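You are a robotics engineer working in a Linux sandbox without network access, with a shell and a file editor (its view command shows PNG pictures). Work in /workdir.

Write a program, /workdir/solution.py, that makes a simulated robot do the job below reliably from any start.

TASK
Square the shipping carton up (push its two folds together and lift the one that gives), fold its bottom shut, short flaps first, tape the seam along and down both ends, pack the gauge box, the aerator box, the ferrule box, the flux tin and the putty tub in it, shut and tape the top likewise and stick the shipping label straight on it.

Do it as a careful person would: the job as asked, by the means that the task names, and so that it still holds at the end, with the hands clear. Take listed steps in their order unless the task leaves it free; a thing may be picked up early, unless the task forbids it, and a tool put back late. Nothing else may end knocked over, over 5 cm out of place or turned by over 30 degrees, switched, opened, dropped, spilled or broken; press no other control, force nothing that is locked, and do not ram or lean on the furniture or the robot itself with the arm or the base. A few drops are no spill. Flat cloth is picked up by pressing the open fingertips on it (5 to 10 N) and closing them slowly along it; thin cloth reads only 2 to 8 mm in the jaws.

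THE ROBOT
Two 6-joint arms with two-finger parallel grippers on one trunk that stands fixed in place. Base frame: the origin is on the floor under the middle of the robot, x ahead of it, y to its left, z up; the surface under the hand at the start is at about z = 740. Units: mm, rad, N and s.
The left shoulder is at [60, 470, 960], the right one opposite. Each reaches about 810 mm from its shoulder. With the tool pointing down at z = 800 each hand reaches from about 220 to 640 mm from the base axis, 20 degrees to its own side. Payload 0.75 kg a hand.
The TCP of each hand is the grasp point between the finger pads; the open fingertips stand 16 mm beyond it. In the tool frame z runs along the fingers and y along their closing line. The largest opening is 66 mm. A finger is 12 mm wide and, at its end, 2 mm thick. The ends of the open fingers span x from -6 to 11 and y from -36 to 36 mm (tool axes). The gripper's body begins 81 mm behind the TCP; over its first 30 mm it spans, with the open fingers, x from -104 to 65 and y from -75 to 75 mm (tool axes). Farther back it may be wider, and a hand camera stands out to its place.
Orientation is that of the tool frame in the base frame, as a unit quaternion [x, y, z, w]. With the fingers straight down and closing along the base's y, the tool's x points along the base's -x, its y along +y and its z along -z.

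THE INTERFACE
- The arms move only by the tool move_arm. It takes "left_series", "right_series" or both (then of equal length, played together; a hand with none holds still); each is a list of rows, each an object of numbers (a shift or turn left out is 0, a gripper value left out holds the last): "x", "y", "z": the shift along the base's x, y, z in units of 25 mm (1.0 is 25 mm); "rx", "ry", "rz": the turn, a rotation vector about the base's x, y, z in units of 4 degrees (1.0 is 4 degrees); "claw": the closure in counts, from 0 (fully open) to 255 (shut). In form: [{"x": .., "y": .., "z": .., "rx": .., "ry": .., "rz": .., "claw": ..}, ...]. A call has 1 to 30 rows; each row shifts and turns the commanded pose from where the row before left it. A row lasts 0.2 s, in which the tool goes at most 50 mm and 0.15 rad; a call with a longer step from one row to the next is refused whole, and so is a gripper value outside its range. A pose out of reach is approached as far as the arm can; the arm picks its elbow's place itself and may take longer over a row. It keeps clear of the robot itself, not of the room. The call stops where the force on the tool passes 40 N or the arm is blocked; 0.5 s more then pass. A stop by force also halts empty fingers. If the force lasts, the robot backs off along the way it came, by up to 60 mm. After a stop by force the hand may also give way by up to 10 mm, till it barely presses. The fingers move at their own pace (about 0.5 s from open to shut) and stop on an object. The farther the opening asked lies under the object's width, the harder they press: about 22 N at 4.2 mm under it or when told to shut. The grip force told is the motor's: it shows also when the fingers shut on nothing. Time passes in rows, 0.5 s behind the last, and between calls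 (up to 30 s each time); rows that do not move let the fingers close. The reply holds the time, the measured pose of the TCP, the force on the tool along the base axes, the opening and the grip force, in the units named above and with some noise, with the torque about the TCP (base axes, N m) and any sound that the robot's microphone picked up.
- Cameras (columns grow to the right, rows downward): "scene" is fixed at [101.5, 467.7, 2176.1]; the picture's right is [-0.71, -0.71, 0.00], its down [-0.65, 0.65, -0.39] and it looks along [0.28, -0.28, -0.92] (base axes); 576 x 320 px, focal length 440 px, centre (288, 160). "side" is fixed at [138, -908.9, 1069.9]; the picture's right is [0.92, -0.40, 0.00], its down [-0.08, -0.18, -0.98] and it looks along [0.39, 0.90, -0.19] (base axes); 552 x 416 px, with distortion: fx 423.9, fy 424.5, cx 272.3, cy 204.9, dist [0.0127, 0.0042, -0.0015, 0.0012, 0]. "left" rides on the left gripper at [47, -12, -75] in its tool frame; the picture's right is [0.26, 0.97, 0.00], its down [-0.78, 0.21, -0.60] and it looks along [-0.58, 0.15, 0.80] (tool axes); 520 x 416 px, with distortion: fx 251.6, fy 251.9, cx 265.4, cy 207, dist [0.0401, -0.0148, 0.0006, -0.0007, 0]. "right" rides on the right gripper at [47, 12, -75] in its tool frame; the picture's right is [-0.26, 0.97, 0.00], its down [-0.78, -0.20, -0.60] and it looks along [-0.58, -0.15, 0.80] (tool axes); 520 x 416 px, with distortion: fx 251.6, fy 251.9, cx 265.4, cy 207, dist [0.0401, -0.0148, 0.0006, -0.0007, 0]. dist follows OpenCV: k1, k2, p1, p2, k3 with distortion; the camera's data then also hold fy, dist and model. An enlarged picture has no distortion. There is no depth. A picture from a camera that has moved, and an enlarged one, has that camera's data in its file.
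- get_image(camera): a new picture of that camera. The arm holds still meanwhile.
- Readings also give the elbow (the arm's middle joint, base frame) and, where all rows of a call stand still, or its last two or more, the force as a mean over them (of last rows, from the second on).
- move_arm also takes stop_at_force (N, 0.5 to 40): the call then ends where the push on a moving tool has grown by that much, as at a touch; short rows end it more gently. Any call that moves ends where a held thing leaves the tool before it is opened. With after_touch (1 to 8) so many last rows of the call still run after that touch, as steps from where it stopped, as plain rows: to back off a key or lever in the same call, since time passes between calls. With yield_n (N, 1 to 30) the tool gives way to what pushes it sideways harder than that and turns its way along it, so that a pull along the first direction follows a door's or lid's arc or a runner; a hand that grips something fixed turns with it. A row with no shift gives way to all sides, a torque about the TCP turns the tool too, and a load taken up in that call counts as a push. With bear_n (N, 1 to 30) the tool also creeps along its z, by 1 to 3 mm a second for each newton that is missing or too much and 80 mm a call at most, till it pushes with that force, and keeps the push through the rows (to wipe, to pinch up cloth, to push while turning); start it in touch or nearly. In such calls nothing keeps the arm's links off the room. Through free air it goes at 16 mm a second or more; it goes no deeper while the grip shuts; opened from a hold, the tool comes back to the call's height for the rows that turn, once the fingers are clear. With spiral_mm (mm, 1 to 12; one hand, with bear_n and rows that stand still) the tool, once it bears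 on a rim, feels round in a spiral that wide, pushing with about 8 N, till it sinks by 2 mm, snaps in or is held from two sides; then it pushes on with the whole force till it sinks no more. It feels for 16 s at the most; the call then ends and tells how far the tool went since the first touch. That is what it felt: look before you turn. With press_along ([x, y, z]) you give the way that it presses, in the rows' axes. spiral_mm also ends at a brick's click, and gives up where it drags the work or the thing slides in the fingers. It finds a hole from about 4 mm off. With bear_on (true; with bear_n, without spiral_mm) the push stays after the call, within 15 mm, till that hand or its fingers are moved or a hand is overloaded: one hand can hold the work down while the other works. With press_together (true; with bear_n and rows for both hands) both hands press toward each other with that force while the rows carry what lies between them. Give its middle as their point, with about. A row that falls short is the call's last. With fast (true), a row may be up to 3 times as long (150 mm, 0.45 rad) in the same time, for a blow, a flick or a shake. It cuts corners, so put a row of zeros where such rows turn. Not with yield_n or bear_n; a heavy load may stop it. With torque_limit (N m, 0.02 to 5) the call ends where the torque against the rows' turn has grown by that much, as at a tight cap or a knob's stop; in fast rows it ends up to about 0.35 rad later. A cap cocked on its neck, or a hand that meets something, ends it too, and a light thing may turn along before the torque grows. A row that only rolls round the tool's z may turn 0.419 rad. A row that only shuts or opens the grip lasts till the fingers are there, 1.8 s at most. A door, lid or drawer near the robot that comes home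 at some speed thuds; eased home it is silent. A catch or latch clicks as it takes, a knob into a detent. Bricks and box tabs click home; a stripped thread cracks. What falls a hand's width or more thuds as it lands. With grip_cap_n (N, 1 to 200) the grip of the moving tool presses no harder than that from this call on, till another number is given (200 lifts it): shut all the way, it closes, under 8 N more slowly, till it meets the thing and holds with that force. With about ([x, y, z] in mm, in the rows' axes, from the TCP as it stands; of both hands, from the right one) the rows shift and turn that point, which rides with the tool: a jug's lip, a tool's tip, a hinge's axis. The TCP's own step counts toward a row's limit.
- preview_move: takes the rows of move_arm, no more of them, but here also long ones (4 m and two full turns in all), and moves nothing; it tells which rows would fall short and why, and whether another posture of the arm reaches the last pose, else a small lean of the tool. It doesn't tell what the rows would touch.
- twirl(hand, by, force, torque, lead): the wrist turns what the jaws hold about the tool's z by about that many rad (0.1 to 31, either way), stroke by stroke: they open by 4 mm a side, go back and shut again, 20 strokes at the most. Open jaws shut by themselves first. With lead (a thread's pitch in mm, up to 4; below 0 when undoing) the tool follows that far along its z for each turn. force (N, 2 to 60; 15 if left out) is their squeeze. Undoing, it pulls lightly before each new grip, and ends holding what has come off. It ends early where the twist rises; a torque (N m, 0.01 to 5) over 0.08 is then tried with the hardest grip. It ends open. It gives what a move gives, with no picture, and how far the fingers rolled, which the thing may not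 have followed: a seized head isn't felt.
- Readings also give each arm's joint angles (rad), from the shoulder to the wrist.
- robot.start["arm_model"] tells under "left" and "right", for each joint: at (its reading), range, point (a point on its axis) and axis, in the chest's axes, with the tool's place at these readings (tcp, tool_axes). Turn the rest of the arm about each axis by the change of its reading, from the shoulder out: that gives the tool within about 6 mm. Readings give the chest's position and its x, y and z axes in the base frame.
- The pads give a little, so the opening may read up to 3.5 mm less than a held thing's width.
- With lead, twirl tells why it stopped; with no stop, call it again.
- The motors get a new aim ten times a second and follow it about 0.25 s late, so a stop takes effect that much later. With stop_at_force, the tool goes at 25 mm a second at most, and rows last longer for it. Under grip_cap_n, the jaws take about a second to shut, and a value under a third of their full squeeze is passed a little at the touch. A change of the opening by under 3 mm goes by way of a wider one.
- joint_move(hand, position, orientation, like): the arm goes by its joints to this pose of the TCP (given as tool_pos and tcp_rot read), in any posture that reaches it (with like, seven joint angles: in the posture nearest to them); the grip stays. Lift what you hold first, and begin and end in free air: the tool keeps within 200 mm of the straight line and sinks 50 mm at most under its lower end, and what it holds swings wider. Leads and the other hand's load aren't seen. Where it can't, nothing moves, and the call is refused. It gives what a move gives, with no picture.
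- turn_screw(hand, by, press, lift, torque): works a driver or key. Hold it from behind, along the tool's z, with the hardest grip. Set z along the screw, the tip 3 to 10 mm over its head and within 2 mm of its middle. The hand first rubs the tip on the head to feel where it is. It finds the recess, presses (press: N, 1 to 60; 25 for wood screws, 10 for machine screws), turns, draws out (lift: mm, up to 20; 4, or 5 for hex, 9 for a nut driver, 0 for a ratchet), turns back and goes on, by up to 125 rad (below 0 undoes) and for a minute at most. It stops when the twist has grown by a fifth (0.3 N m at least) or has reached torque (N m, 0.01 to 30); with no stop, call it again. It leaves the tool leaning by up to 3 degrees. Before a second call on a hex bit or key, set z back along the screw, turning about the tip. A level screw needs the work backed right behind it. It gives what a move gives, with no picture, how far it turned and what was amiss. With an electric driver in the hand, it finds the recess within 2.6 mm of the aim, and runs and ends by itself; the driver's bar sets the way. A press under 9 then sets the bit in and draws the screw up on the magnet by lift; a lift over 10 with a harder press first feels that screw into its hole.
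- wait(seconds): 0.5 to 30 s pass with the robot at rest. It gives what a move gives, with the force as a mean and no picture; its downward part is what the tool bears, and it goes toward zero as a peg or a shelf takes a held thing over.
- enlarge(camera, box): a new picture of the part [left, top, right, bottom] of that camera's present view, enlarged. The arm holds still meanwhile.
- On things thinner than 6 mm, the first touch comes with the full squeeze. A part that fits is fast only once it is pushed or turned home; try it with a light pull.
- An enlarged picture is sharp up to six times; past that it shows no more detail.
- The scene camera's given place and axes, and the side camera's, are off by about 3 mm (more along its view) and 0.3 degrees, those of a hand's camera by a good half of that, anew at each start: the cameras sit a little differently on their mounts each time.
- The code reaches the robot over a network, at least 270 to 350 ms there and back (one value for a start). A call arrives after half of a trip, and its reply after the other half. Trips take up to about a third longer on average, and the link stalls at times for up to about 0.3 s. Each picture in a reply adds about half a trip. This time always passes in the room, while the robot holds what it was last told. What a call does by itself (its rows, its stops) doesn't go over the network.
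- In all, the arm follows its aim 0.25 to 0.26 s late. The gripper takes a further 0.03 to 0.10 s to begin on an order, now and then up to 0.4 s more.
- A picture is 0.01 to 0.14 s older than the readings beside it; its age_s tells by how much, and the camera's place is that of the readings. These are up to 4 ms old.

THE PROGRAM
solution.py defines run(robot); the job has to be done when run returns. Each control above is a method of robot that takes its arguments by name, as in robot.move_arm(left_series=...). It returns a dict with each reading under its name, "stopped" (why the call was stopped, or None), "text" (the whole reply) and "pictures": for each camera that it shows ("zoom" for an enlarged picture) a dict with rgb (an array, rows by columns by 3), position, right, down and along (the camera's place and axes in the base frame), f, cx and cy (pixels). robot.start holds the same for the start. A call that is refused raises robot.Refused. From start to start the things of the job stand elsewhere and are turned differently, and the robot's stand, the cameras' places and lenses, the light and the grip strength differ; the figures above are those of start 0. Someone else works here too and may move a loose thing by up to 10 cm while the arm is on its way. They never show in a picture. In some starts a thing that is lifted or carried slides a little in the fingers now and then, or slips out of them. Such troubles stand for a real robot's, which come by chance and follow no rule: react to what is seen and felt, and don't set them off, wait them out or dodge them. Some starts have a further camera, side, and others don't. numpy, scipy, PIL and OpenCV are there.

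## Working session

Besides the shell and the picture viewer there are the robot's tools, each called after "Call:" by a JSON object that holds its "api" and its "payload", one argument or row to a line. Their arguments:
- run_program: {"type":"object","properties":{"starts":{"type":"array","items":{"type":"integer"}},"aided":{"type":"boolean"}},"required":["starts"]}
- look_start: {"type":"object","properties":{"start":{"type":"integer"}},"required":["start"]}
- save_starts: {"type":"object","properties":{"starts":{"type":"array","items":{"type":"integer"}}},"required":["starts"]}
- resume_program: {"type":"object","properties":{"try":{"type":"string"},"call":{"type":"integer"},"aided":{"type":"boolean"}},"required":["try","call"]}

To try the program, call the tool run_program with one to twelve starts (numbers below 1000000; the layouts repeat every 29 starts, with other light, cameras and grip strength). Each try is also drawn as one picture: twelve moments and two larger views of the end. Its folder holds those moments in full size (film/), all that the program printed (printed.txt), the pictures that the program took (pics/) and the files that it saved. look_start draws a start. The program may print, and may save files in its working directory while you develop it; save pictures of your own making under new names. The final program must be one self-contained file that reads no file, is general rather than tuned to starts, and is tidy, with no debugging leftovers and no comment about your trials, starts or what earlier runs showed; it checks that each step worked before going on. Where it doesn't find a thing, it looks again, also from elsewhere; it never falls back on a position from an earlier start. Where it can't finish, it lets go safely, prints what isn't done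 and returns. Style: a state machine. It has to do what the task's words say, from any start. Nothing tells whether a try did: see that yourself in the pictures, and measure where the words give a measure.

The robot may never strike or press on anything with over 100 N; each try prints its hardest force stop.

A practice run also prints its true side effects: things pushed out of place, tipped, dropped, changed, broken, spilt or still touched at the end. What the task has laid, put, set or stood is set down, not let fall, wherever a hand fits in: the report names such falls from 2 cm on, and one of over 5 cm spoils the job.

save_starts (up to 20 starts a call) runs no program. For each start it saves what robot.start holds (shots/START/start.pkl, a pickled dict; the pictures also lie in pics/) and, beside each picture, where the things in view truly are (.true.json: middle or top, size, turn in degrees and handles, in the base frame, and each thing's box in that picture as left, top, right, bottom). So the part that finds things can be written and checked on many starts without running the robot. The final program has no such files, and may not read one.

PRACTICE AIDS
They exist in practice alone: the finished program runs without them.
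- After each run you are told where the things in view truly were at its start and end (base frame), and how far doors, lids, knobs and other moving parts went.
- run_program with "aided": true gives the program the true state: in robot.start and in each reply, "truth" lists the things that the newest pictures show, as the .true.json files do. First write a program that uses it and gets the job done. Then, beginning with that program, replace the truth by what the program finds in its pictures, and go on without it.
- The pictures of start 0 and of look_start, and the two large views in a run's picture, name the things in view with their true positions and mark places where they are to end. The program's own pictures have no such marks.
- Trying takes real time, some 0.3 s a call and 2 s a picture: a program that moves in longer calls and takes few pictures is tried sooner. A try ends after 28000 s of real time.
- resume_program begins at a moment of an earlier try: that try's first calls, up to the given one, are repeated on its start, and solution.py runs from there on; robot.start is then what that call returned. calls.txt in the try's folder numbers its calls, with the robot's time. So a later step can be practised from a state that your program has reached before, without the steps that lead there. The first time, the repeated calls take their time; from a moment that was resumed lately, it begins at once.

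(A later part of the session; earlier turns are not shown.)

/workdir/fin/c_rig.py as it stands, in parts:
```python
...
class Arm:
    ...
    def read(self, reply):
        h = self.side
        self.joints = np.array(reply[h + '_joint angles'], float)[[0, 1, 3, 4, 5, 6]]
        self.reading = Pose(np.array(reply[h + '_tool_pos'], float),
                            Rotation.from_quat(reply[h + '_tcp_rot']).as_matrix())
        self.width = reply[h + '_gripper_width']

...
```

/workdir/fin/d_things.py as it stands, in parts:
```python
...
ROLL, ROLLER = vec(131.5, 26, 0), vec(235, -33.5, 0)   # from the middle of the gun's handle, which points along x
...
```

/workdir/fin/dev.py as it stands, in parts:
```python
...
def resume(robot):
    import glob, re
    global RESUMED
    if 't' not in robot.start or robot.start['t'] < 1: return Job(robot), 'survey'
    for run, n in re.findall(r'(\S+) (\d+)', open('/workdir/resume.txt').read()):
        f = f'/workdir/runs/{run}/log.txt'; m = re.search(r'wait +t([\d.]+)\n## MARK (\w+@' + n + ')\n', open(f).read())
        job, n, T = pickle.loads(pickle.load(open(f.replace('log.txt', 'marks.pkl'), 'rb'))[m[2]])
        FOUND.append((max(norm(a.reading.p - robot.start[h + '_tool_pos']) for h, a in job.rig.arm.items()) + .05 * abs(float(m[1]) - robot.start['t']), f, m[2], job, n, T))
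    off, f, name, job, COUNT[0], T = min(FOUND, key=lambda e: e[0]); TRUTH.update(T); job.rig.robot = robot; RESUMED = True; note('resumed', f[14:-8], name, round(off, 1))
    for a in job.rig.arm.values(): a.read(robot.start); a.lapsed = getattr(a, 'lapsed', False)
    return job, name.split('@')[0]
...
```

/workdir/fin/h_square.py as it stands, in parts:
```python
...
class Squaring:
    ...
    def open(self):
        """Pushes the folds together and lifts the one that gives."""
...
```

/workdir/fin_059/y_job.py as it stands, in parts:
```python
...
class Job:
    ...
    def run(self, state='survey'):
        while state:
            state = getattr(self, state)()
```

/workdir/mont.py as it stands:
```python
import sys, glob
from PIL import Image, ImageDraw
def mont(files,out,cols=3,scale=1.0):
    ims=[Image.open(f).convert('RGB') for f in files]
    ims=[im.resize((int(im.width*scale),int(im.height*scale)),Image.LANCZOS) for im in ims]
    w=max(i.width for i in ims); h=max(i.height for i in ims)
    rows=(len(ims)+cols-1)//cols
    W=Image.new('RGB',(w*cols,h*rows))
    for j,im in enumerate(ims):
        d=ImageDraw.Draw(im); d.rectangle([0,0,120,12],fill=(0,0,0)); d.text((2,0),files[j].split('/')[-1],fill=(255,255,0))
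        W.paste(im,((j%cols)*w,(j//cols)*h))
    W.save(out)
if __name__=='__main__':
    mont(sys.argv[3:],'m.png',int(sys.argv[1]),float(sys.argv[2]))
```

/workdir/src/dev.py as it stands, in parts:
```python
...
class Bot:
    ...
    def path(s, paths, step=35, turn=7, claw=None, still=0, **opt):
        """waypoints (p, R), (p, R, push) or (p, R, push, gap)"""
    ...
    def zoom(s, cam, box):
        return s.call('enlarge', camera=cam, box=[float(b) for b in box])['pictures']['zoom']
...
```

Call:
{"api": "run_program", "payload": {
  "starts": [0,1,2,3,4,5],
  "aided": true
}}

```text
start 0: the program ran to its end; ended at 1761 s after 749 calls; force stops 0; side effects: none; picture: runs/060_start0/film.png
truly, at the start (base frame, mm): shipping carton middle [379.0, 128.0, 742.0], turned -83.0 degrees; gauge box middle [425.0, 324.0, 758.0], turned -163.0 degrees; shipping carton inside top [335.0, 122.0, 828.0], turned -83.0 degrees; aerator box middle [404.0, 440.0, 755.0], turned 118.0 degrees; ferrule box middle [682.0, 135.0, 754.0], turned -167.0 degrees; flux tin middle [520.0, 387.0, 752.0], turned -3.0 degrees; putty tub middle [704.0, 331.0, 759.0], turned 142.0 degrees; shipping label middle [733.0, -315.0, 815.0], turned -121.0 degrees; shipping carton left wall middle [375.0, 163.0, 749.0], turned to 2.0 degrees (shut 90.0, open 0.0); shipping carton left top flap middle [464.0, 174.0, 749.0], turned to 0.0 degrees (shut 90.0, open 0.0); shipping carton left bottom flap middle [285.0, 152.0, 749.0], turned to 0.0 degrees (shut 90.0, open 0.0); shipping carton front top flap middle [472.0, 139.0, 742.0], turned to 0.0 degrees (shut 90.0, open 0.0); shipping carton back bottom flap middle [306.0, -52.0, 752.0], turned to 0.0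 degrees (shut 90.0, open 0.0); shipping carton front bottom flap middle [286.0, 117.0, 742.0], turned to 0.0 degrees (shut 90.0, open 0.0); shipping carton right bottom flap middle [314.0, -87.0, 745.0], turned to -0.0 degrees (shut 90.0, open 0.0); shipping carton back wall middle [399.0, -41.0, 752.0], turned to 178.0 degrees (shut 90.0, open 0.0)
truly, at the end (base frame, mm): shipping carton middle [351.0, -168.0, 792.0], turned 152.0 degrees; gauge box middle [371.0, -41.0, 765.0], turned -118.0 degrees; shipping carton inside top [392.0, -91.0, 748.0], turned 152.0 degrees; aerator box middle [429.0, -76.0, 761.0], turned 62.0 degrees; ferrule box middle [399.0, -136.0, 760.0], turned 62.0 degrees; flux tin middle [367.0, -45.0, 795.0], turned 29.0 degrees; putty tub middle [335.0, -114.0, 766.0], turned 22.0 degrees; shipping label middle [372.0, -126.0, 845.0], turned -118.0 degrees; shipping carton front top flap middle [371.0, -130.0, 843.0], turned to 90.2 degrees (shut 90.0, open 0.0); red tape gun middle [499.0, -438.0, 769.0], turned 11.0 degrees; shipping carton right top flap middle [323.0, -54.0, 839.0], turned to 90.0 degrees (shut 90.0, open 0.0); shipping carton left top flap middle [462.0, -129.0, 835.0], turned to 95.2 degrees (shut 90.0, open 0.0); shipping carton front bottom flap middle [371.0, -130.0, 742.0], turned to 90.0 degrees (shut 90.0, open 0.0); shipping carton back top flap middle [413.0, -53.0, 843.0], turned to 90.1 degrees (shut 90.0, open 0.0); shipping carton right wall middle [285.0, -34.0, 792.0], turned to 90.1 degrees (shut 90.0, open 0.0); shipping carton left wall middle [500.0, -149.0, 792.0], turned to 90.1 degrees (shut 90.0, open 0.0)
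truly, parts that move: shipping carton left wall turns from 90 (shut) to 0 (open) degrees: 2 at the start, 2 to 135 on the way, 90.1 at the end; shipping carton left top flap turns from 90 (shut) to 0 (open) degrees: 0 at the start, 0 to 160.6 on the way, 95.2 at the end; shipping carton left bottom flap turns from 90 (shut) to 0 (open) degrees: 0 at the start, -17.7 to 157.6 on the way, 89.7 at the end; shipping carton front top flap turns from 90 (shut) to 0 (open) degrees: 0 at the start, -106.9 to 91.2 on the way, 90.2 at the end; shipping carton back bottom flap turns from 90 (shut) to 0 (open) degrees: 0 at the start, -1.5 to 90.7 on the way, 90 at the end; shipping carton front bottom flap turns from 90 (shut) to 0 (open) degrees: 0 at the start, -0.5 to 90.5 on the way, 90 at the end; shipping carton right bottom flap turns from 90 (shut) to 0 (open) degrees: -0 at the start, -14.9 to 157.5 on the way, 89.7 at the end; shipping carton back wall turns from 90 (shut) to 0 (open) degrees: 178 at the start, 45 to 178 on the way, 89.9 at the end
Not done: sticking the label on

start 1: the program ran to its end; ended at 862 s after 394 calls; force stops 2, the hardest at 51 N; side effects: none; picture: runs/060_start1/film.png
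truly, at the start (base frame, mm): shipping carton middle [436.0, -150.0, 742.0], turned -62.0 degrees; gauge box middle [580.0, 297.0, 758.0], turned -95.0 degrees; shipping carton inside top [397.0, -171.0, 828.0], turned -62.0 degrees; aerator box middle [397.0, 50.0, 755.0], turned -95.0 degrees; ferrule box middle [575.0, 39.0, 754.0], turned 124.0 degrees; flux tin middle [665.0, 182.0, 752.0], turned 111.0 degrees; putty tub middle [486.0, 147.0, 759.0], turned 10.0 degrees; shipping label middle [740.0, -405.0, 815.0], turned -86.0 degrees; shipping carton left bottom flap middle [340.0, -161.0, 749.0], turned to 0.0 degrees (shut 90.0, open 0.0); shipping carton left wall middle [420.0, -119.0, 749.0], turned to 2.0 degrees (shut 90.0, open 0.0); shipping carton left top flap middle [499.0, -77.0, 749.0], turned to 0.0 degrees (shut 90.0, open 0.0); shipping carton front bottom flap middle [353.0, -194.0, 742.0], turned to 0.0 degrees (shut 90.0, open 0.0); shipping carton front top flap middle [519.0, -106.0, 742.0], turned to 0.0 degrees (shut 90.0, open 0.0); shipping carton back bottom flap middle [432.0, -344.0, 752.0], turned to 0.0 degrees (shut 90.0, open 0.0); shipping carton back wall middle [515.0, -300.0, 752.0], turned to 178.0 degrees (shut 90.0, open 0.0); shipping carton right bottom flap middle [452.0, -373.0, 745.0], turned to -0.0 degrees (shut 90.0, open 0.0)
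truly, at the end (base frame, mm): shipping carton middle [337.0, -133.0, 876.0], turned -18.0 degrees; gauge box middle [580.0, 297.0, 758.0], turned -95.0 degrees; shipping carton inside top [365.0, -51.0, 921.0], turned -18.0 degrees; aerator box middle [413.0, 331.0, 755.0], turned -90.0 degrees; ferrule box middle [484.0, 328.0, 754.0], turned 89.0 degrees; flux tin middle [665.0, 182.0, 752.0], turned 111.0 degrees; putty tub middle [344.0, 332.0, 759.0], turned 100.0 degrees; shipping label middle [740.0, -405.0, 815.0], turned -86.0 degrees; shipping carton front bottom flap middle [338.0, -132.0, 970.0], turned to 1.3 degrees (shut 90.0, open 0.0); shipping carton front top flap middle [337.0, -134.0, 783.0], turned to -1.0 degrees (shut 90.0, open 0.0); shipping carton left bottom flap middle [291.0, -27.0, 934.0], turned to 75.9 degrees (shut 90.0, open 0.0); shipping carton right bottom flap middle [443.0, -75.0, 917.0], turned to 98.1 degrees (shut 90.0, open 0.0); shipping carton left wall middle [252.0, -13.0, 876.0], turned to 88.2 degrees (shut 90.0, open 0.0); red tape gun middle [494.0, -541.0, 769.0], turned 10.0 degrees; shipping carton back bottom flap middle [396.0, 28.0, 970.0], turned to 2.7 degrees (shut 90.0, open 0.0); shipping carton right wall middle [483.0, -90.0, 876.0], turned to 88.2 degrees (shut 90.0, open 0.0)
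truly, parts that move: shipping carton left bottom flap turns from 90 (shut) to 0 (open) degrees: 0 at the start, -20.3 to 126.1 on the way, 75.9 at the end; shipping carton left wall turns from 90 (shut) to 0 (open) degrees: 2 at the start, 2 to 135.1 on the way, 88.2 at the end; shipping carton left top flap turns from 90 (shut) to 0 (open) degrees: 0 at the start, 0 to 0.2 on the way, 0.2 at the end; shipping carton front bottom flap turns from 90 (shut) to 0 (open) degrees: 0 at the start, -2.9 to 6.1 on the way, 1.3 at the end; shipping carton front top flap turns from 90 (shut) to 0 (open) degrees: 0 at the start, -1 to 1.8 on the way, -1 at the end; shipping carton back bottom flap turns from 90 (shut) to 0 (open) degrees: 0 at the start, -2.6 to 14.7 on the way, 2.7 at the end; shipping carton back wall turns from 90 (shut) to 0 (open) degrees: 178 at the start, 45 to 178 on the way, 91.8 at the end; shipping carton right bottom flap turns from 90 (shut) to 0 (open) degrees: -0 at the start, -13.8 to 161.9 on the way, 98.1 at the end
square: the carton is no longer where it was
stand: a move was cut short: right hand out of reach, approached as far as the arm can: row 1 (row 1: the arm would mee
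stand: a move was cut short: right hand out of reach, approached as far as the arm can: row 1 (row 1: the arm would mee
stand: a move was cut short: stopped in row 3 (right hand): the force on the tool passed its limit at 51 N (the reading
stand: a move was cut short: right hand out of reach, approached as far as the arm can: row 1 (row 1: the arm would mee
fold: a move was cut short: stopped in row 11 (right hand): the force on the tool passed its limit at 40 N (the readin
place: the fingers missed a flap
place: the fingers missed a flap
place: the fingers missed a flap
place: the fingers missed a flap
Not done: folding its bottom
Not done: taping its bottom
Not done: packing the five items
Not done: folding its top
Not done: taping its top
Not done: sticking the label on

start 2: the program ran to its end; ended at 272 s after 141 calls; force stops 0; side effects: sold rings is still touched; picture: runs/060_start2/film.png
truly, at the start (base frame, mm): shipping carton middle [432.0, -112.0, 742.0], turned -66.0 degrees; gauge box middle [388.0, 145.0, 758.0], turned 128.0 degrees; shipping carton inside top [392.0, -131.0, 828.0], turned -66.0 degrees; aerator box middle [390.0, 324.0, 755.0], turned 160.0 degrees; ferrule box middle [617.0, 134.0, 754.0], turned -163.0 degrees; flux tin middle [497.0, 313.0, 752.0], turned -87.0 degrees; putty tub middle [528.0, 186.0, 759.0], turned -20.0 degrees; shipping label middle [685.0, -446.0, 815.0], turned -101.0 degrees; shipping carton left bottom flap middle [336.0, -117.0, 749.0], turned to 0.0 degrees (shut 90.0, open 0.0); shipping carton front bottom flap middle [347.0, -151.0, 742.0], turned to 0.0 degrees (shut 90.0, open 0.0); shipping carton left wall middle [418.0, -80.0, 749.0], turned to 2.0 degrees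 (shut 90.0, open 0.0); shipping carton back bottom flap middle [417.0, -306.0, 752.0], turned to 0.0 degrees (shut 90.0, open 0.0); shipping carton back wall middle [502.0, -267.0, 752.0], turned to 178.0 degrees (shut 90.0, open 0.0); shipping carton left top flap middle [500.0, -43.0, 749.0], turned to 0.0 degrees (shut 90.0, open 0.0); shipping carton front top flap middle [518.0, -74.0, 742.0], turned to 0.0 degrees (shut 90.0, open 0.0); shipping carton right bottom flap middle [435.0, -336.0, 745.0], turned to -0.0 degrees (shut 90.0, open 0.0)
truly, at the end (base frame, mm): shipping carton middle [432.0, -112.0, 742.0], turned -66.0 degrees; gauge box middle [576.0, 350.0, 758.0], turned 90.0 degrees; shipping carton inside top [392.0, -131.0, 828.0], turned -66.0 degrees; aerator box middle [390.0, 324.0, 755.0], turned 160.0 degrees; ferrule box middle [216.0, 400.0, 985.0], turned -91.0 degrees; flux tin middle [497.0, 313.0, 752.0], turned -87.0 degrees; putty tub middle [577.0, 259.0, 759.0], turned 71.0 degrees; shipping label middle [685.0, -446.0, 815.0], turned -101.0 degrees; shipping carton back bottom flap middle [417.0, -306.0, 752.0], turned to 0.0 degrees (shut 90.0, open 0.0); shipping carton right bottom flap middle [435.0, -336.0, 745.0], turned to -0.0 degrees (shut 90.0, open 0.0); red tape gun middle [444.0, -541.0, 769.0], turned 10.0 degrees; shipping carton front bottom flap middle [347.0, -151.0, 742.0], turned to 0.0 degrees (shut 90.0, open 0.0); shipping carton left bottom flap middle [336.0, -117.0, 749.0], turned to 0.0 degrees (shut 90.0, open 0.0); shipping carton back wall middle [502.0, -267.0, 752.0], turned to 178.0 degrees (shut 90.0, open 0.0); shipping carton right wall middle [517.0, -299.0, 745.0], turned to 2.0 degrees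 (shut 90.0, open 0.0)
truly, parts that move: shipping carton left bottom flap turns from 90 (shut) to 0 (open) degrees: 0 at the start, 0 to 0 on the way, 0 at the end; shipping carton front bottom flap turns from 90 (shut) to 0 (open) degrees: 0 at the start, 0 to 0 on the way, 0 at the end; shipping carton left wall turns from 90 (shut) to 0 (open) degrees: 2 at the start, 2 to 2 on the way, 2 at the end; shipping carton back bottom flap turns from 90 (shut) to 0 (open) degrees: 0 at the start, 0 to 0 on the way, 0 at the end; shipping carton back wall turns from 90 (shut) to 0 (open) degrees: 178 at the start, 178 to 178 on the way, 178 at the end; shipping carton left top flap turns from 90 (shut) to 0 (open) degrees: 0 at the start, 0 to 0 on the way, 0 at the end; shipping carton front top flap turns from 90 (shut) to 0 (open) degrees: 0 at the start, 0 to 0 on the way, 0 at the end; shipping carton right bottom flap turns from 90 (shut) to 0 (open) degrees: -0 at the start, -0 to -0 on the way, -0 at the end
clear: there is no room to set the ferrule box down
clear: there is no room to set the ferrule box down
clear: there is no room to set the ferrule box down
clear: there is no room to set the ferrule box down
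clear: there is no room to set the ferrule box down
clear: there is no room to set the ferrule box down
clear: there is no room to set the ferrule box down
clear: there is no room to set the ferrule box down
clear: there is no room to set the ferrule box down
clear: there is no room to set the ferrule box down
Not done: squaring the carton up
Not done: folding its bottom
Not done: taping its bottom
Not done: packing the five items
Not done: folding its top
Not done: taping its top
Not done: sticking the label on

start 3: the program ran to its end; ended at 672 s after 362 calls; force stops 0; side effects: none; picture: runs/060_start3/film.png
truly, at the start (base frame, mm): shipping carton middle [452.0, 60.0, 742.0], turned -105.0 degrees; gauge box middle [454.0, 269.0, 758.0], turned -134.0 degrees; shipping carton inside top [409.0, 72.0, 828.0], turned -105.0 degrees; aerator box middle [305.0, 434.0, 755.0], turned 174.0 degrees; ferrule box middle [653.0, 153.0, 754.0], turned 51.0 degrees; flux tin middle [407.0, 416.0, 752.0], turned 152.0 degrees; putty tub middle [514.0, 388.0, 759.0], turned 75.0 degrees; shipping label middle [682.0, -294.0, 815.0], turned -99.0 degrees; shipping carton back bottom flap middle [318.0, -80.0, 752.0], turned to 0.0 degrees (shut 90.0, open 0.0); shipping carton back wall middle [409.0, -104.0, 752.0], turned to 178.0 degrees (shut 90.0, open 0.0); shipping carton front bottom flap middle [361.0, 84.0, 742.0], turned to 0.0 degrees (shut 90.0, open 0.0); shipping carton left bottom flap middle [374.0, 117.0, 749.0], turned to 0.0 degrees (shut 90.0, open 0.0); shipping carton back top flap middle [500.0, -128.0, 752.0], turned to 0.0 degrees (shut 90.0, open 0.0); shipping carton left wall middle [461.0, 94.0, 749.0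], turned to 2.0 degrees (shut 90.0, open 0.0); shipping carton front top flap middle [543.0, 37.0, 742.0], turned to 0.0 degrees (shut 90.0, open 0.0); shipping carton left top flap middle [548.0, 72.0, 749.0], turned to 0.0 degrees (shut 90.0, open 0.0)
truly, at the end (base frame, mm): shipping carton middle [452.0, 60.0, 742.0], turned -105.0 degrees; gauge box middle [302.0, 344.0, 758.0], turned -90.0 degrees; shipping carton inside top [409.0, 72.0, 828.0], turned -105.0 degrees; aerator box middle [305.0, 434.0, 755.0], turned 174.0 degrees; ferrule box middle [677.0, 124.0, 754.0], turned 29.0 degrees; flux tin middle [407.0, 416.0, 752.0], turned 152.0 degrees; putty tub middle [514.0, 388.0, 759.0], turned 75.0 degrees; shipping label middle [682.0, -294.0, 815.0], turned -99.0 degrees; red tape gun middle [444.0, -391.0, 769.0], turned 10.0 degrees; shipping carton right bottom flap middle [313.0, -115.0, 745.0], turned to -0.0 degrees (shut 90.0, open 0.0); shipping carton left bottom flap middle [374.0, 117.0, 749.0], turned to 0.0 degrees (shut 90.0, open 0.0); shipping carton right wall middle [400.0, -138.0, 745.0], turned to 2.0 degrees (shut 90.0, open 0.0); shipping carton back bottom flap middle [318.0, -80.0, 752.0], turned to 0.0 degrees (shut 90.0, open 0.0); shipping carton front bottom flap middle [361.0, 84.0, 742.0], turned to 0.0 degrees (shut 90.0, open 0.0); shipping carton back wall middle [409.0, -104.0, 752.0], turned to 178.0 degrees (shut 90.0, open 0.0)
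truly, parts that move: shipping carton back bottom flap turns from 90 (shut) to 0 (open) degrees: 0 at the start, 0 to 0 on the way, 0 at the end; shipping carton back wall turns from 90 (shut) to 0 (open) degrees: 178 at the start, 178 to 178 on the way, 178 at the end; shipping carton front bottom flap turns from 90 (shut) to 0 (open) degrees: 0 at the start, 0 to 0 on the way, 0 at the end; shipping carton left bottom flap turns from 90 (shut) to 0 (open) degrees: 0 at the start, 0 to 0 on the way, 0 at the end; shipping carton back top flap turns from 90 (shut) to 0 (open) degrees: 0 at the start, 0 to 0 on the way, 0 at the end; shipping carton left wall turns from 90 (shut) to 0 (open) degrees: 2 at the start, 2 to 2 on the way, 2 at the end; shipping carton front top flap turns from 90 (shut) to 0 (open) degrees: 0 at the start, 0 to 0 on the way, 0 at the end; shipping carton left top flap turns from 90 (shut) to 0 (open) degrees: 0 at the start, 0 to 0 on the way, 0 at the end
clear: the fingers missed the ferrule box
clear: the fingers missed the ferrule box
clear: the fingers missed the ferrule box
clear: the fingers missed the ferrule box
clear: the fingers missed the ferrule box
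clear: the fingers missed the ferrule box
clear: the fingers missed the ferrule box
clear: the fingers missed the ferrule box
clear: the fingers missed the ferrule box
clear: the fingers missed the ferrule box
Not done: squaring the carton up
Not done: folding its bottom
Not done: taping its bottom
Not done: packing the five items
Not done: folding its top
Not done: taping its top
Not done: sticking the label on

start 4: the program ran to its end; ended at 1335 s after 562 calls; force stops 1, the hardest at 40 N; side effects: none; picture: runs/060_start4/film.png
truly, at the start (base frame, mm): shipping carton middle [445.0, -24.0, 742.0], turned -98.0 degrees; gauge box middle [410.0, 257.0, 758.0], turned -125.0 degrees; shipping carton inside top [401.0, -18.0, 828.0], turned -98.0 degrees; aerator box middle [541.0, 210.0, 755.0], turned 96.0 degrees; ferrule box middle [617.0, 213.0, 754.0], turned -108.0 degrees; flux tin middle [386.0, 354.0, 752.0], turned 176.0 degrees; putty tub middle [562.0, 388.0, 759.0], turned 41.0 degrees; shipping label middle [764.0, -389.0, 815.0], turned -72.0 degrees; shipping carton back bottom flap middle [329.0, -179.0, 752.0], turned to 0.0 degrees (shut 90.0, open 0.0); shipping carton front bottom flap middle [352.0, -11.0, 742.0], turned to 0.0 degrees (shut 90.0, open 0.0); shipping carton left bottom flap middle [361.0, 23.0, 749.0], turned to 0.0 degrees (shut 90.0, open 0.0); shipping carton back wall middle [422.0, -192.0, 752.0], turned to 178.0 degrees (shut 90.0, open 0.0); shipping carton left wall middle [450.0, 11.0, 749.0], turned to 2.0 degrees (shut 90.0, open 0.0); shipping carton back top flap middle [515.0, -205.0, 752.0], turned to 0.0 degrees (shut 90.0, open 0.0); shipping carton front top flap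 middle [538.0, -37.0, 742.0], turned to 0.0 degrees (shut 90.0, open 0.0); shipping carton left top flap middle [539.0, -2.0, 749.0], turned to 0.0 degrees (shut 90.0, open 0.0)
truly, at the end (base frame, mm): shipping carton middle [321.0, -126.0, 876.0], turned -28.0 degrees; gauge box middle [467.0, 417.0, 758.0], turned -90.0 degrees; shipping carton inside top [362.0, -49.0, 921.0], turned -28.0 degrees; aerator box middle [465.0, 321.0, 755.0], turned 91.0 degrees; ferrule box middle [538.0, 297.0, 754.0], turned -91.0 degrees; flux tin middle [386.0, 354.0, 752.0], turned 176.0 degrees; putty tub middle [562.0, 388.0, 759.0], turned 41.0 degrees; shipping label middle [764.0, -389.0, 815.0], turned -72.0 degrees; shipping carton front bottom flap middle [322.0, -125.0, 970.0], turned to 1.4 degrees (shut 90.0, open 0.0); shipping carton front top flap middle [321.0, -125.0, 783.0], turned to 0.2 degrees (shut 90.0, open 0.0); shipping carton right bottom flap middle [435.0, -87.0, 917.0], turned to 98.4 degrees (shut 90.0, open 0.0); shipping carton left bottom flap middle [295.0, -14.0, 930.0], turned to 80.8 degrees (shut 90.0, open 0.0); red tape gun middle [494.0, -491.0, 769.0], turned 10.0 degrees; shipping carton right wall middle [472.0, -109.0, 876.0], turned to 88.0 degrees (shut 90.0, open 0.0); shipping carton left wall middle [258.0, 8.0, 876.0], turned to 88.0 degrees (shut 90.0, open 0.0); shipping carton back bottom flap middle [404.0, 16.0, 969.0], turned to 12.5 degrees (shut 90.0, open 0.0)
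truly, parts that move: shipping carton back bottom flap turns from 90 (shut) to 0 (open) degrees: 0 at the start, -3 to 28.5 on the way, 12.5 at the end; shipping carton front bottom flap turns from 90 (shut) to 0 (open) degrees: 0 at the start, -2.7 to 4 on the way, 1.4 at the end; shipping carton left bottom flap turns from 90 (shut) to 0 (open) degrees: 0 at the start, -19.1 to 136.7 on the way, 80.8 at the end; shipping carton back wall turns from 90 (shut) to 0 (open) degrees: 178 at the start, 45 to 178 on the way, 92 at the end; shipping carton left wall turns from 90 (shut) to 0 (open) degrees: 2 at the start, 2 to 135 on the way, 88 at the end; shipping carton back top flap turns from 90 (shut) to 0 (open) degrees: 0 at the start, -0.6 to 4.2 on the way, 4.2 at the end; shipping carton front top flap turns from 90 (shut) to 0 (open) degrees: 0 at the start, -0.1 to 0.7 on the way, 0.2 at the end; shipping carton left top flap turns from 90 (shut) to 0 (open) degrees: 0 at the start, 0 to 3.5 on the way, 0.7 at the end
clear: the fingers missed the gauge box
fold: a move was cut short: stopped in row 14 (left hand): the force on the tool passed its limit at 40 N (the reading
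fold: the carton is nowhere to be seen
fold: the carton is nowhere to be seen
fold: the carton is nowhere to be seen
fold: the carton is nowhere to be seen
fold: the carton is nowhere to be seen
fold: the carton is nowhere to be seen
Not done: folding its bottom
Not done: taping its bottom
Not done: packing the five items
Not done: folding its top
Not done: taping its top
Not done: sticking the label on

start 5: the program ran to its end; ended at 1787 s after 751 calls; force stops 0; side effects: none; picture: runs/060_start5/film.png
truly, at the start (base frame, mm): shipping carton middle [386.0, -5.0, 742.0], turned -81.0 degrees; gauge box middle [640.0, 77.0, 758.0], turned 161.0 degrees; shipping carton inside top [342.0, -12.0, 828.0], turned -81.0 degrees; aerator box middle [339.0, 270.0, 755.0], turned 48.0 degrees; ferrule box middle [490.0, 203.0, 754.0], turned 148.0 degrees; flux tin middle [441.0, 348.0, 752.0], turned 111.0 degrees; putty tub middle [606.0, 197.0, 759.0], turned 171.0 degrees; shipping label middle [670.0, -406.0, 815.0], turned -64.0 degrees; shipping carton left wall middle [381.0, 30.0, 749.0], turned to 2.0 degrees (shut 90.0, open 0.0); shipping carton left bottom flap middle [292.0, 16.0, 749.0], turned to 0.0 degrees (shut 90.0, open 0.0); shipping carton front bottom flap middle [293.0, -19.0, 742.0], turned to 0.0 degrees (shut 90.0, open 0.0); shipping carton left top flap middle [469.0, 44.0, 749.0], turned to 0.0 degrees (shut 90.0, open 0.0); shipping carton back bottom flap middle [319.0, -187.0, 752.0], turned to 0.0 degrees (shut 90.0, open 0.0); shipping carton front top flap middle [479.0, 10.0, 742.0], turned to 0.0 degrees (shut 90.0, open 0.0); shipping carton back wall middle [412.0, -173.0, 752.0], turned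 to 178.0 degrees (shut 90.0, open 0.0); shipping carton back top flap middle [505.0, -158.0, 752.0], turned to 0.0 degrees (shut 90.0, open 0.0)
truly, at the end (base frame, mm): shipping carton middle [360.0, -165.0, 792.0], turned 152.0 degrees; gauge box middle [381.0, -37.0, 765.0], turned 62.0 degrees; shipping carton inside top [401.0, -88.0, 748.0], turned 152.0 degrees; aerator box middle [441.0, -67.0, 761.0], turned 63.0 degrees; ferrule box middle [408.0, -129.0, 760.0], turned -117.0 degrees; flux tin middle [380.0, -39.0, 795.0], turned 174.0 degrees; putty tub middle [346.0, -104.0, 766.0], turned 52.0 degrees; shipping label middle [379.0, -121.0, 845.0], turned -118.0 degrees; red tape gun middle [448.0, -491.0, 769.0], turned 11.0 degrees; shipping carton front top flap middle [381.0, -127.0, 843.0], turned to 90.1 degrees (shut 90.0, open 0.0); shipping carton right top flap middle [331.0, -50.0, 839.0], turned to 89.8 degrees (shut 90.0, open 0.0); shipping carton left top flap middle [469.0, -125.0, 835.0], turned to 96.1 degrees (shut 90.0, open 0.0); shipping carton front bottom flap middle [381.0, -127.0, 742.0], turned to 90.0 degrees (shut 90.0, open 0.0); shipping carton right wall middle [292.0, -30.0, 792.0], turned to 88.9 degrees (shut 90.0, open 0.0); shipping carton back top flap middle [419.0, -48.0, 843.0], turned to 90.1 degrees (shut 90.0, open 0.0); shipping carton left wall middle [507.0, -144.0, 792.0], turned to 88.9 degrees (shut 90.0, open 0.0)
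truly, parts that move: shipping carton left wall turns from 90 (shut) to 0 (open) degrees: 2 at the start, 2 to 135 on the way, 88.9 at the end; shipping carton left bottom flap turns from 90 (shut) to 0 (open) degrees: 0 at the start, -18.9 to 157 on the way, 89.7 at the end; shipping carton front bottom flap turns from 90 (shut) to 0 (open) degrees: 0 at the start, -0.9 to 90.4 on the way, 90 at the end; shipping carton left top flap turns from 90 (shut) to 0 (open) degrees: 0 at the start, 0 to 158.6 on the way, 96.1 at the end; shipping carton back bottom flap turns from 90 (shut) to 0 (open) degrees: 0 at the start, -1.5 to 90.4 on the way, 90 at the end; shipping carton front top flap turns from 90 (shut) to 0 (open) degrees: 0 at the start, -98.8 to 90.6 on the way, 90.1 at the end; shipping carton back wall turns from 90 (shut) to 0 (open) degrees: 178 at the start, 45 to 178 on the way, 91.1 at the end; shipping carton back top flap turns from 90 (shut) to 0 (open) degrees: 0 at the start, -104.5 to 90.4 on the way, 90.1 at the end
pack: the fingers missed the gauge box
Not done: sticking the label on
```

```bash
cd /workdir; awk 'NR%6==1' mon.txt | tr '\n' ';'; cat > sm.sh <<'EOF'
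#!/bin/bash
# sm.sh run : states, results and troubles
for f in /workdir/runs/$1*/log.txt; do echo; echo "#### $f"; awk '/^== /{n=$2} /^## (TROUBLE|RESULT|ROLL|[a-z_]+ >)/{print n": "substr($0,4)}' $f | grep -E "${2:-.}" | sed -E 's/ cpu[0-9]+//; s/, / /g; s/\.0//g; s/np.int64//g; s/np.float64//g; s/array//g; s/\. / /g; s/ +/ /g' | cut -c1-${3:-190}; done
EOF
chmod +x sm.sh; ./sm.sh 060_start0; ./sm.sh 060_start5 'RESULT|ROLL|TROUBLE|fold'
```

```text
#### /workdir/runs/060_start0/log.txt
14: survey > calibrate 01:49 [386 127 -83 2] lw=2 [[379 128 742] -83 0]
71: calibrate > clear 01:52 [385 128 -83 3] lw=2 [[379 128 742] -83 0]
125: clear > slide 01:54 [385 128 -83 3] lw=2 [[379 128 742] -83 0]
139: slide > slide 01:55 [480 20 -97 3] lw=2 [[474 24 742] -97 0]
143: slide > square 01:55 [481 23 -98 3] lw=2 [[474 24 742] -97 0]
161: square > square 01:56 [481 23 -98 30] fb=1 lw=20 [[474 26 742] -100 0]
177: square > square 01:58 [480 24 -100 87] fb=1 lw=92 [[473 21 742] -99 0]
179: square > stand 01:58 [479 20 -99 92] fb=1 lw=92 [[473 21 742] -99 0]
196: stand > place 01:59 [380 -30 -90 88 -5 -5 0 0] fb=1 lb=-6 lw=88 rb=-1 [[291 -27 876] -88 90]
214: place > place 02:00 [405 -95 -28 88 -6 0 0 1] lb=-6 lw=90 rb=-1 [[361 -182 876] -29 90]
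218: place > fold 02:00 [410 -108 -29 90 -6 -1 2 0] lb=-6 lw=90 rb=-1 [[361 -182 876] -29 90]
260: fold > take_gun 02:03 [410 -108 -29 90 80 85 54 54] bb=54 fb=54 lb=97 lw=90 rb=91 [[354 -167 876] -28 90]
276: RESULT held_gun (([132 32 142.]) ([ 0 -6 0.])) 
276: take_gun > tape 02:04 [410 -108 -29 90 80 85 54 54] bb=54 fb=54 lb=97 lw=90 rb=91 [[354 -167 876] -28 90]
279: RESULT held_gun (([134 33 141.]) ([-0 -6 0.])) 
288: RESULT held_gun (([134 32 142.]) ([-0 -6 -0.])) 
300: ROLL -120 -1 -43 r; -117 1 -30 ; -117 2 -10 ; -117 -3 0 ; -116 -9 -1 r; -100 -9 -1 ; -21 12 10 r; -17 4 12 r
311: ROLL 25 0 10 rr; 65 0 7 rr; 106 -2 5 rr; 131 -1 3 r; 137 1 1 r; 107 0 4 ; 101 3 0 r; 97 4 -6 
313: ROLL 143 10 -11 r; 193 -6 -16 SNAP
316: tape > stow_gun 02:07 [401 -92 -29 90 80 85 53 53] bb=91 fb=90 lb=97 lw=90 rb=96 [[342 -166 876] -31 90]
318: RESULT held_gun (([174 41 116.]) ([-1 6 2.])) 
325: stow_gun > inspect 02:07 [401 -92 -29 90 80 85 53 53] bb=91 fb=90 lb=97 lw=90 rb=96 [[342 -166 876] -31 90]
339: RESULT inspect ((1) [(0) (54)]) 
339: inspect > take_gun 02:08 [392 -93 -31 90 90 89 89 90] bb=91 bt=1 fb=90 ft=1 lb=97 lw=90 rb=96 [[342 -166 876] -31 90]
352: RESULT held_gun (([138 33 141.]) ([-0 -5 0.])) 
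352: take_gun > tape 02:08 [392 -93 -31 90 90 89 89 90] bb=91 bt=1 fb=90 ft=1 lb=97 lw=90 rb=96 [[342 -166 876] -31 90]
355: RESULT held_gun (([138 33 141.]) ([-0 -5 0.])) 
364: RESULT held_gun (([138 33 142.]) ([-0 -5 0.])) 
376: ROLL -121 2 -41 ; -119 0 -31 ; -118 1 -11 ; -118 -4 2 ; -117 -7 2 ; -65 6 12 rr; -47 3 12 r; -25 -1 12 r
388: ROLL 19 -2 10 rr; 67 1 8 rrr; 107 -2 6 rr; 131 0 5 r; 140 -3 -7 ; 120 0 -5 r; 119 0 -19 r; 119 1 -32 
390: ROLL 155 6 -40 ; 185 1 1 
393: tape > stow_gun 02:12 [392 -93 -31 90 90 89 89 90] bb=91 bt=-1 fb=90 ft=1 lb=97 lw=90 rb=95 [[342 -166 876] -31 90]
395: RESULT held_gun (([106 35 172.]) ([ -0 -20 0.])) 
402: stow_gun > inspect 02:12 [392 -93 -31 90 90 89 89 90] bb=91 bt=-1 fb=90 ft=1 lb=97 lw=90 rb=95 [[342 -166 876] -31 90]
416: RESULT inspect ((1) [(54) (54)]) 
416: inspect > turn 02:13 [393 -92 -31 90 90 89 90 90] bb=91 fb=90 ft=1 lb=97 lw=90 rb=95 [[342 -166 876] -31 90]
430: turn > splay 02:14 [390 50 0 90 0 0 0 0] bb=90 fb=90 lb=93 lw=90 rb=92 [[376 -36 792] 180 90]
448: splay > splay 02:15 [382 50 0 90 0 1 -52 -52] bb=90 bt=-59 fb=90 ft=-61 lb=92 lw=90 rb=91 [[376 -38 792] -180 90]
452: splay > pack 02:15 [382 48 0 90 0 1 -62 -59] bb=90 bt=-59 fb=90 ft=-61 lb=92 lw=90 rb=91 [[376 -38 792] -180 90]
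475: pack > pack 02:17 [382 49 0 90 -1 1 -63 -59] bb=90 bt=-59 fb=90 ft=-61 lb=92 lw=90 rb=90 [[376 -38 792] -180 90]
498: pack > pack 02:18 [382 49 0 90 -1 1 -63 -59] bb=90 bt=-59 fb=90 ft=-61 lb=90 lw=90 rb=90 [[376 -38 792] -180 90]
521: pack > pack 02:19 [382 49 0 90 0 1 -63 -59] bb=90 bt=-59 fb=90 ft=-61 lb=90 lw=90 rb=90 [[376 -38 792] -180 90]
544: pack > pack 02:20 [382 49 0 90 0 1 -63 -59] bb=90 bt=-59 fb=90 ft=-61 lb=90 lw=90 rb=90 [[376 -38 792] -180 90]
565: pack > pack 02:21 [382 49 0 90 -1 1 -63 -59] bb=90 bt=-59 fb=90 ft=-61 lb=90 lw=90 rb=90 [[376 -38 792] -180 90]
566: pack > carry 02:21 [382 49 0 90 -1 1 -63 -59] bb=90 bt=-59 fb=90 ft=-61 lb=90 lw=90 rb=90 [[376 -38 792] -180 90]
583: carry > carry 02:23 [405 -95 -28 90 0 1 -15 -15] bb=90 bt=-6 fb=90 ft=-13 lb=90 lw=90 rb=90 [[361 -172 792] 152 90]
589: carry > fold 02:23 [408 -96 -28 90 -4 1 -13 -6] bb=90 bt=-6 fb=90 ft=-13 lb=90 lw=90 rb=90 [[361 -172 792] 152 90]
623: fold > take_gun 02:26 [408 -96 -28 90 80 85 54 54] bb=90 bt=48 fb=90 ft=46 lb=90 lt=95 lw=90 rb=90 rt=87 [[352 -168 792] 152 90]
641: RESULT held_gun (([128 31 143.]) ([ 0 -7 0.])) 
641: take_gun > tape 02:27 [408 -96 -28 90 80 85 54 54] bb=90 bt=48 fb=90 ft=46 lb=90 lt=95 lw=90 rb=90 rt=87 [[352 -168 792] 152 90]
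644: RESULT held_gun (([130 32 140.]) ([-0 -6 -0.])) 
653: RESULT held_gun (([126 30 145.]) ([ 1 -8 -0.])) 
665: ROLL -120 2 -42 r; -120 0 -30 r; -119 1 -11 ; -117 -1 4 ; -113 -5 7 r; -67 3 14 r; -46 0 14 r; -24 0 13 r
675: ROLL 23 -2 12 r; 66 2 11 r; 105 -2 9 rr; 130 -1 8 r; 142 -2 -4 ; 121 2 0 r; 121 0 -16 ; 121 0 -29 rSNAPr
677: ROLL 159 4 -39 ; 186 0 1 
680: tape > stow_gun 02:31 [399 -92 -28 90 80 85 46 48] bb=90 bt=90 fb=90 ft=90 lb=90 lt=95 lw=90 rb=90 rt=90 [[352 -168 792] 152 90]
682: RESULT held_gun (([117 40 153.]) ([ -2 -13 1.])) 
690: stow_gun > inspect 02:31 [399 -92 -28 90 80 85 46 48] bb=90 bt=90 fb=90 ft=90 lb=90 lt=95 lw=90 rb=90 rt=90 [[352 -168 792] 152 90]
704: RESULT inspect ((1) [(80) (80)]) 
704: inspect > take_label 02:31 [399 -92 -28 90 90 89 78 90] bb=90 bt=90 fb=90 ft=90 lb=90 lt=95 lw=90 rb=90 rt=90 [[352 -168 792] 152 90]
721: take_label > lay_label 02:32 [399 -92 -28 90 90 89 78 90] bb=90 bt=90 fb=90 ft=90 lb=90 lt=95 lw=90 rb=90 rt=90 [[352 -168 792] 152 90]
735: lay_label > rub_label 02:32 [399 -92 -28 90 90 89 78 90] bb=90 bt=90 fb=90 ft=90 lb=90 lt=95 lw=90 rb=90 rt=90 [[351 -168 792] 152 90]
749: RESULT askew None {'name': 'shipping label' 'centre': [372 -126 845] 'size': [76 114 0] 'yaw': -118 'tilt': 0 'foot_top_z': [844 845]}
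749: rub_label > None 02:33 [398 -92 -28 90 90 88 78 90] bb=90 bt=90 fb=90 ft=90 lb=90 lt=95 lw=90 rb=90 rt=90 [[351 -168 792] 152 90]

#### /workdir/runs/060_start5/log.txt
271: place > fold 02:02 [411 -98 -28 89 -5 -2 0 1] ft=1 lb=-6 lw=89 rb=-1 [[373 -173 876] -28 90]
314: fold > take_gun 02:05 [411 -98 -28 89 80 85 54 54] bb=53 bt=2 fb=53 lb=92 lw=89 rb=92 [[362 -155 876] -24 90]
331: RESULT held_gun (([131 34 145.]) ([-0 -7 0.])) 
334: RESULT held_gun (([131 34 145.]) ([-0 -7 0.])) 
344: RESULT held_gun (([122 32 158.]) ([ 0 -11 -0.])) 
357: ROLL -126 -1 -45 r; -124 0 -31 r; -124 2 -10 r; -117 2 4 ; -114 -6 6 r; -66 2 9 r; -46 1 9 r; -24 -1 8 r
368: ROLL 22 -1 8 rr; 64 0 7 rrr; 103 -2 6 r; 141 -4 -9 r; 135 1 -8 ; 116 2 -7 r; 116 1 -21 ; 116 0 -34 r
370: ROLL 150 4 -42 ; 183 0 1 
375: RESULT held_gun (([131 49 146.]) ([-4 -7 3.])) 
396: RESULT inspect ((1) [(58) (56)]) 
445: TROUBLE pack the fingers missed the gauge box bb=90 bt=-60 fb=90 ft=-56 lb=90 lw=89 rb=90 [[398 -32 792] 180 90]
599: carry > fold 02:22 [404 -95 -28 91 2 0 -11 -10] bb=90 bt=-11 fb=90 ft=-11 lb=90 lw=89 rb=90 [[368 -169 792] 152 90]
630: fold > take_gun 02:25 [404 -95 -28 91 80 85 54 54] bb=90 bt=47 fb=90 ft=50 lb=90 lt=96 lw=89 rb=90 rt=88 [[361 -166 792] 152 90]
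644: RESULT held_gun (([132 33 144.]) ([ 0 -7 0.])) 
647: RESULT held_gun (([132 33 144.]) ([ 0 -7 0.])) 
656: RESULT held_gun (([122 31 158.]) ([ 0 -11 -0.])) 
666: ROLL -125 1 -44 r; -123 2 -30 r; -122 0 -11 r; -113 0 4 r; -99 0 8 ; -64 -1 8 rr; -45 -2 8 r; -23 -1 7 r
677: ROLL 22 -2 6 rr; 63 0 6 rr; 105 0 5 rr; 135 -7 -7 ; 135 2 -6 ; 117 3 -6 r; 117 2 -19 r; 117 -1 -33 r
679: ROLL 150 4 -41 ; 184 1 3 
684: RESULT held_gun (([130 48 146.]) ([-4 -8 3.])) 
706: RESULT inspect ((1) [(80) (80)]) 
751: RESULT askew None {'name': 'shipping label' 'centre': [379 -121 845] 'size': [76 114 0] 'yaw': -118 'tilt': 0 'foot_top_z': [845 845]}awk: fatal: cannot open file `mon.txt' for reading: No such file or directory
```

```bash
cd /workdir && cat > pic.sh <<'EOF'
#!/bin/bash
# pic.sh cols scale run:from-to ... : pictures of those calls (unresumed runs)
cd /workdir; c=$1; s=$2; shift 2; f=""
for a in "$@"; do r=${a%%:*}; n=${a##*:}; lo=${n%%-*}; hi=${n##*-}; for p in runs/$r/pics/*.png; do k=$(basename $p); k=$((10#${k%%_*})); [ $k -ge $lo -a $k -le $hi ] && f="$f $p"; done; done
echo $f | sed 's#runs/##g; s#/pics##g'; python3 mont.py $c $s $f
EOF
chmod +x pic.sh; ./pic.sh 4 0.62 060_start0:330-339 060_start0:408-416 060_start0:696-704 060_start5:388-396 060_start5:698-706; pgrep -af mon.sh; ls mon* 
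```

```text
060_start0/334_zoom.png 060_start0/415_zoom.png 060_start0/702_zoom.png 060_start0/704_zoom.png 060_start5/392_zoom.png 060_start5/698_zoom.png 060_start5/704_zoom.png 060_start5/706_zoom.png
mon.sh
mont.py
```

View /workdir/m.png

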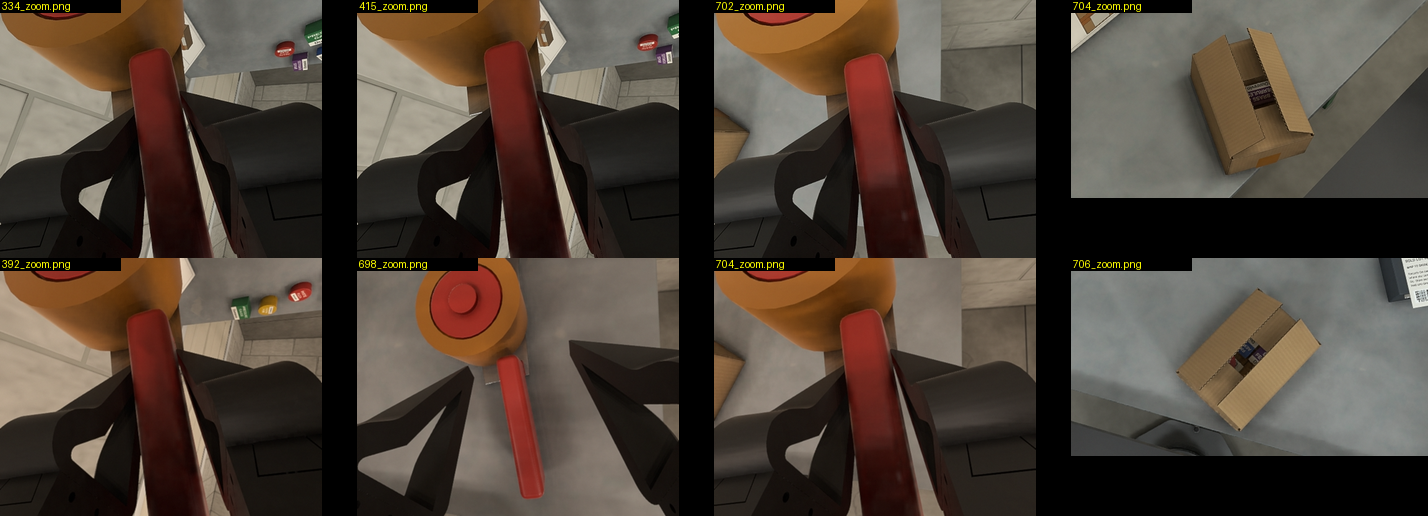

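```bash
cd /workdir && cat > pic.py <<'EOF'
"""pic.py cols scale run:from-to[:camera] ... : the enlarged pictures of those calls of my log"""
import sys,re,glob,os
def pics(run):
    calls=[(int(m[1]),m[2]) for m in re.finditer(r'^== (\d+) enlarge (\w+)',open(f'/workdir/runs/{run}/log.txt').read(),re.M)]
    files=sorted(glob.glob(f'/workdir/runs/{run}/pics/*zoom.png'),key=lambda f:int(os.path.basename(f).split('_')[0]))
    return [(n,c,f) for (n,c),f in zip(calls,files[len(files)-len(calls):])]
if __name__=='__main__':
    out=[]
    for a in sys.argv[3:]:
        run,span,*cam=a.split(':'); lo,hi=(list(map(int,span.split('-')))*2)[:2]
        for n,c,f in pics(run):
            if lo<=n<=hi and (not cam or c[0] in cam[0]):
                g=f'/tmp/{run[-7:].replace("start","s")}_{n}{c[0]}.png'; os.system(f'cp {f} {g}'); out.append(g)
    print(*[os.path.basename(f) for f in out]); os.system(f'cd /workdir; python3 mont.py {sys.argv[1]} {sys.argv[2]} '+' '.join(out))
EOF
rm pic.sh; python3 pic.py 4 0.66 060_start0:330-339:lr 060_start0:408-416:lr 060_start0:696-704:lr 060_start5:388-396:lr 060_start5:698-706:lr 060_start0:749 060_start5:751
```

```text
_s0_334l.png _s0_338r.png _s0_411l.png _s0_415r.png _s0_699l.png _s0_703r.png _s5_391l.png _s5_395r.png _s5_701l.png _s5_705r.png _s0_749s.png _s5_751s.png
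```

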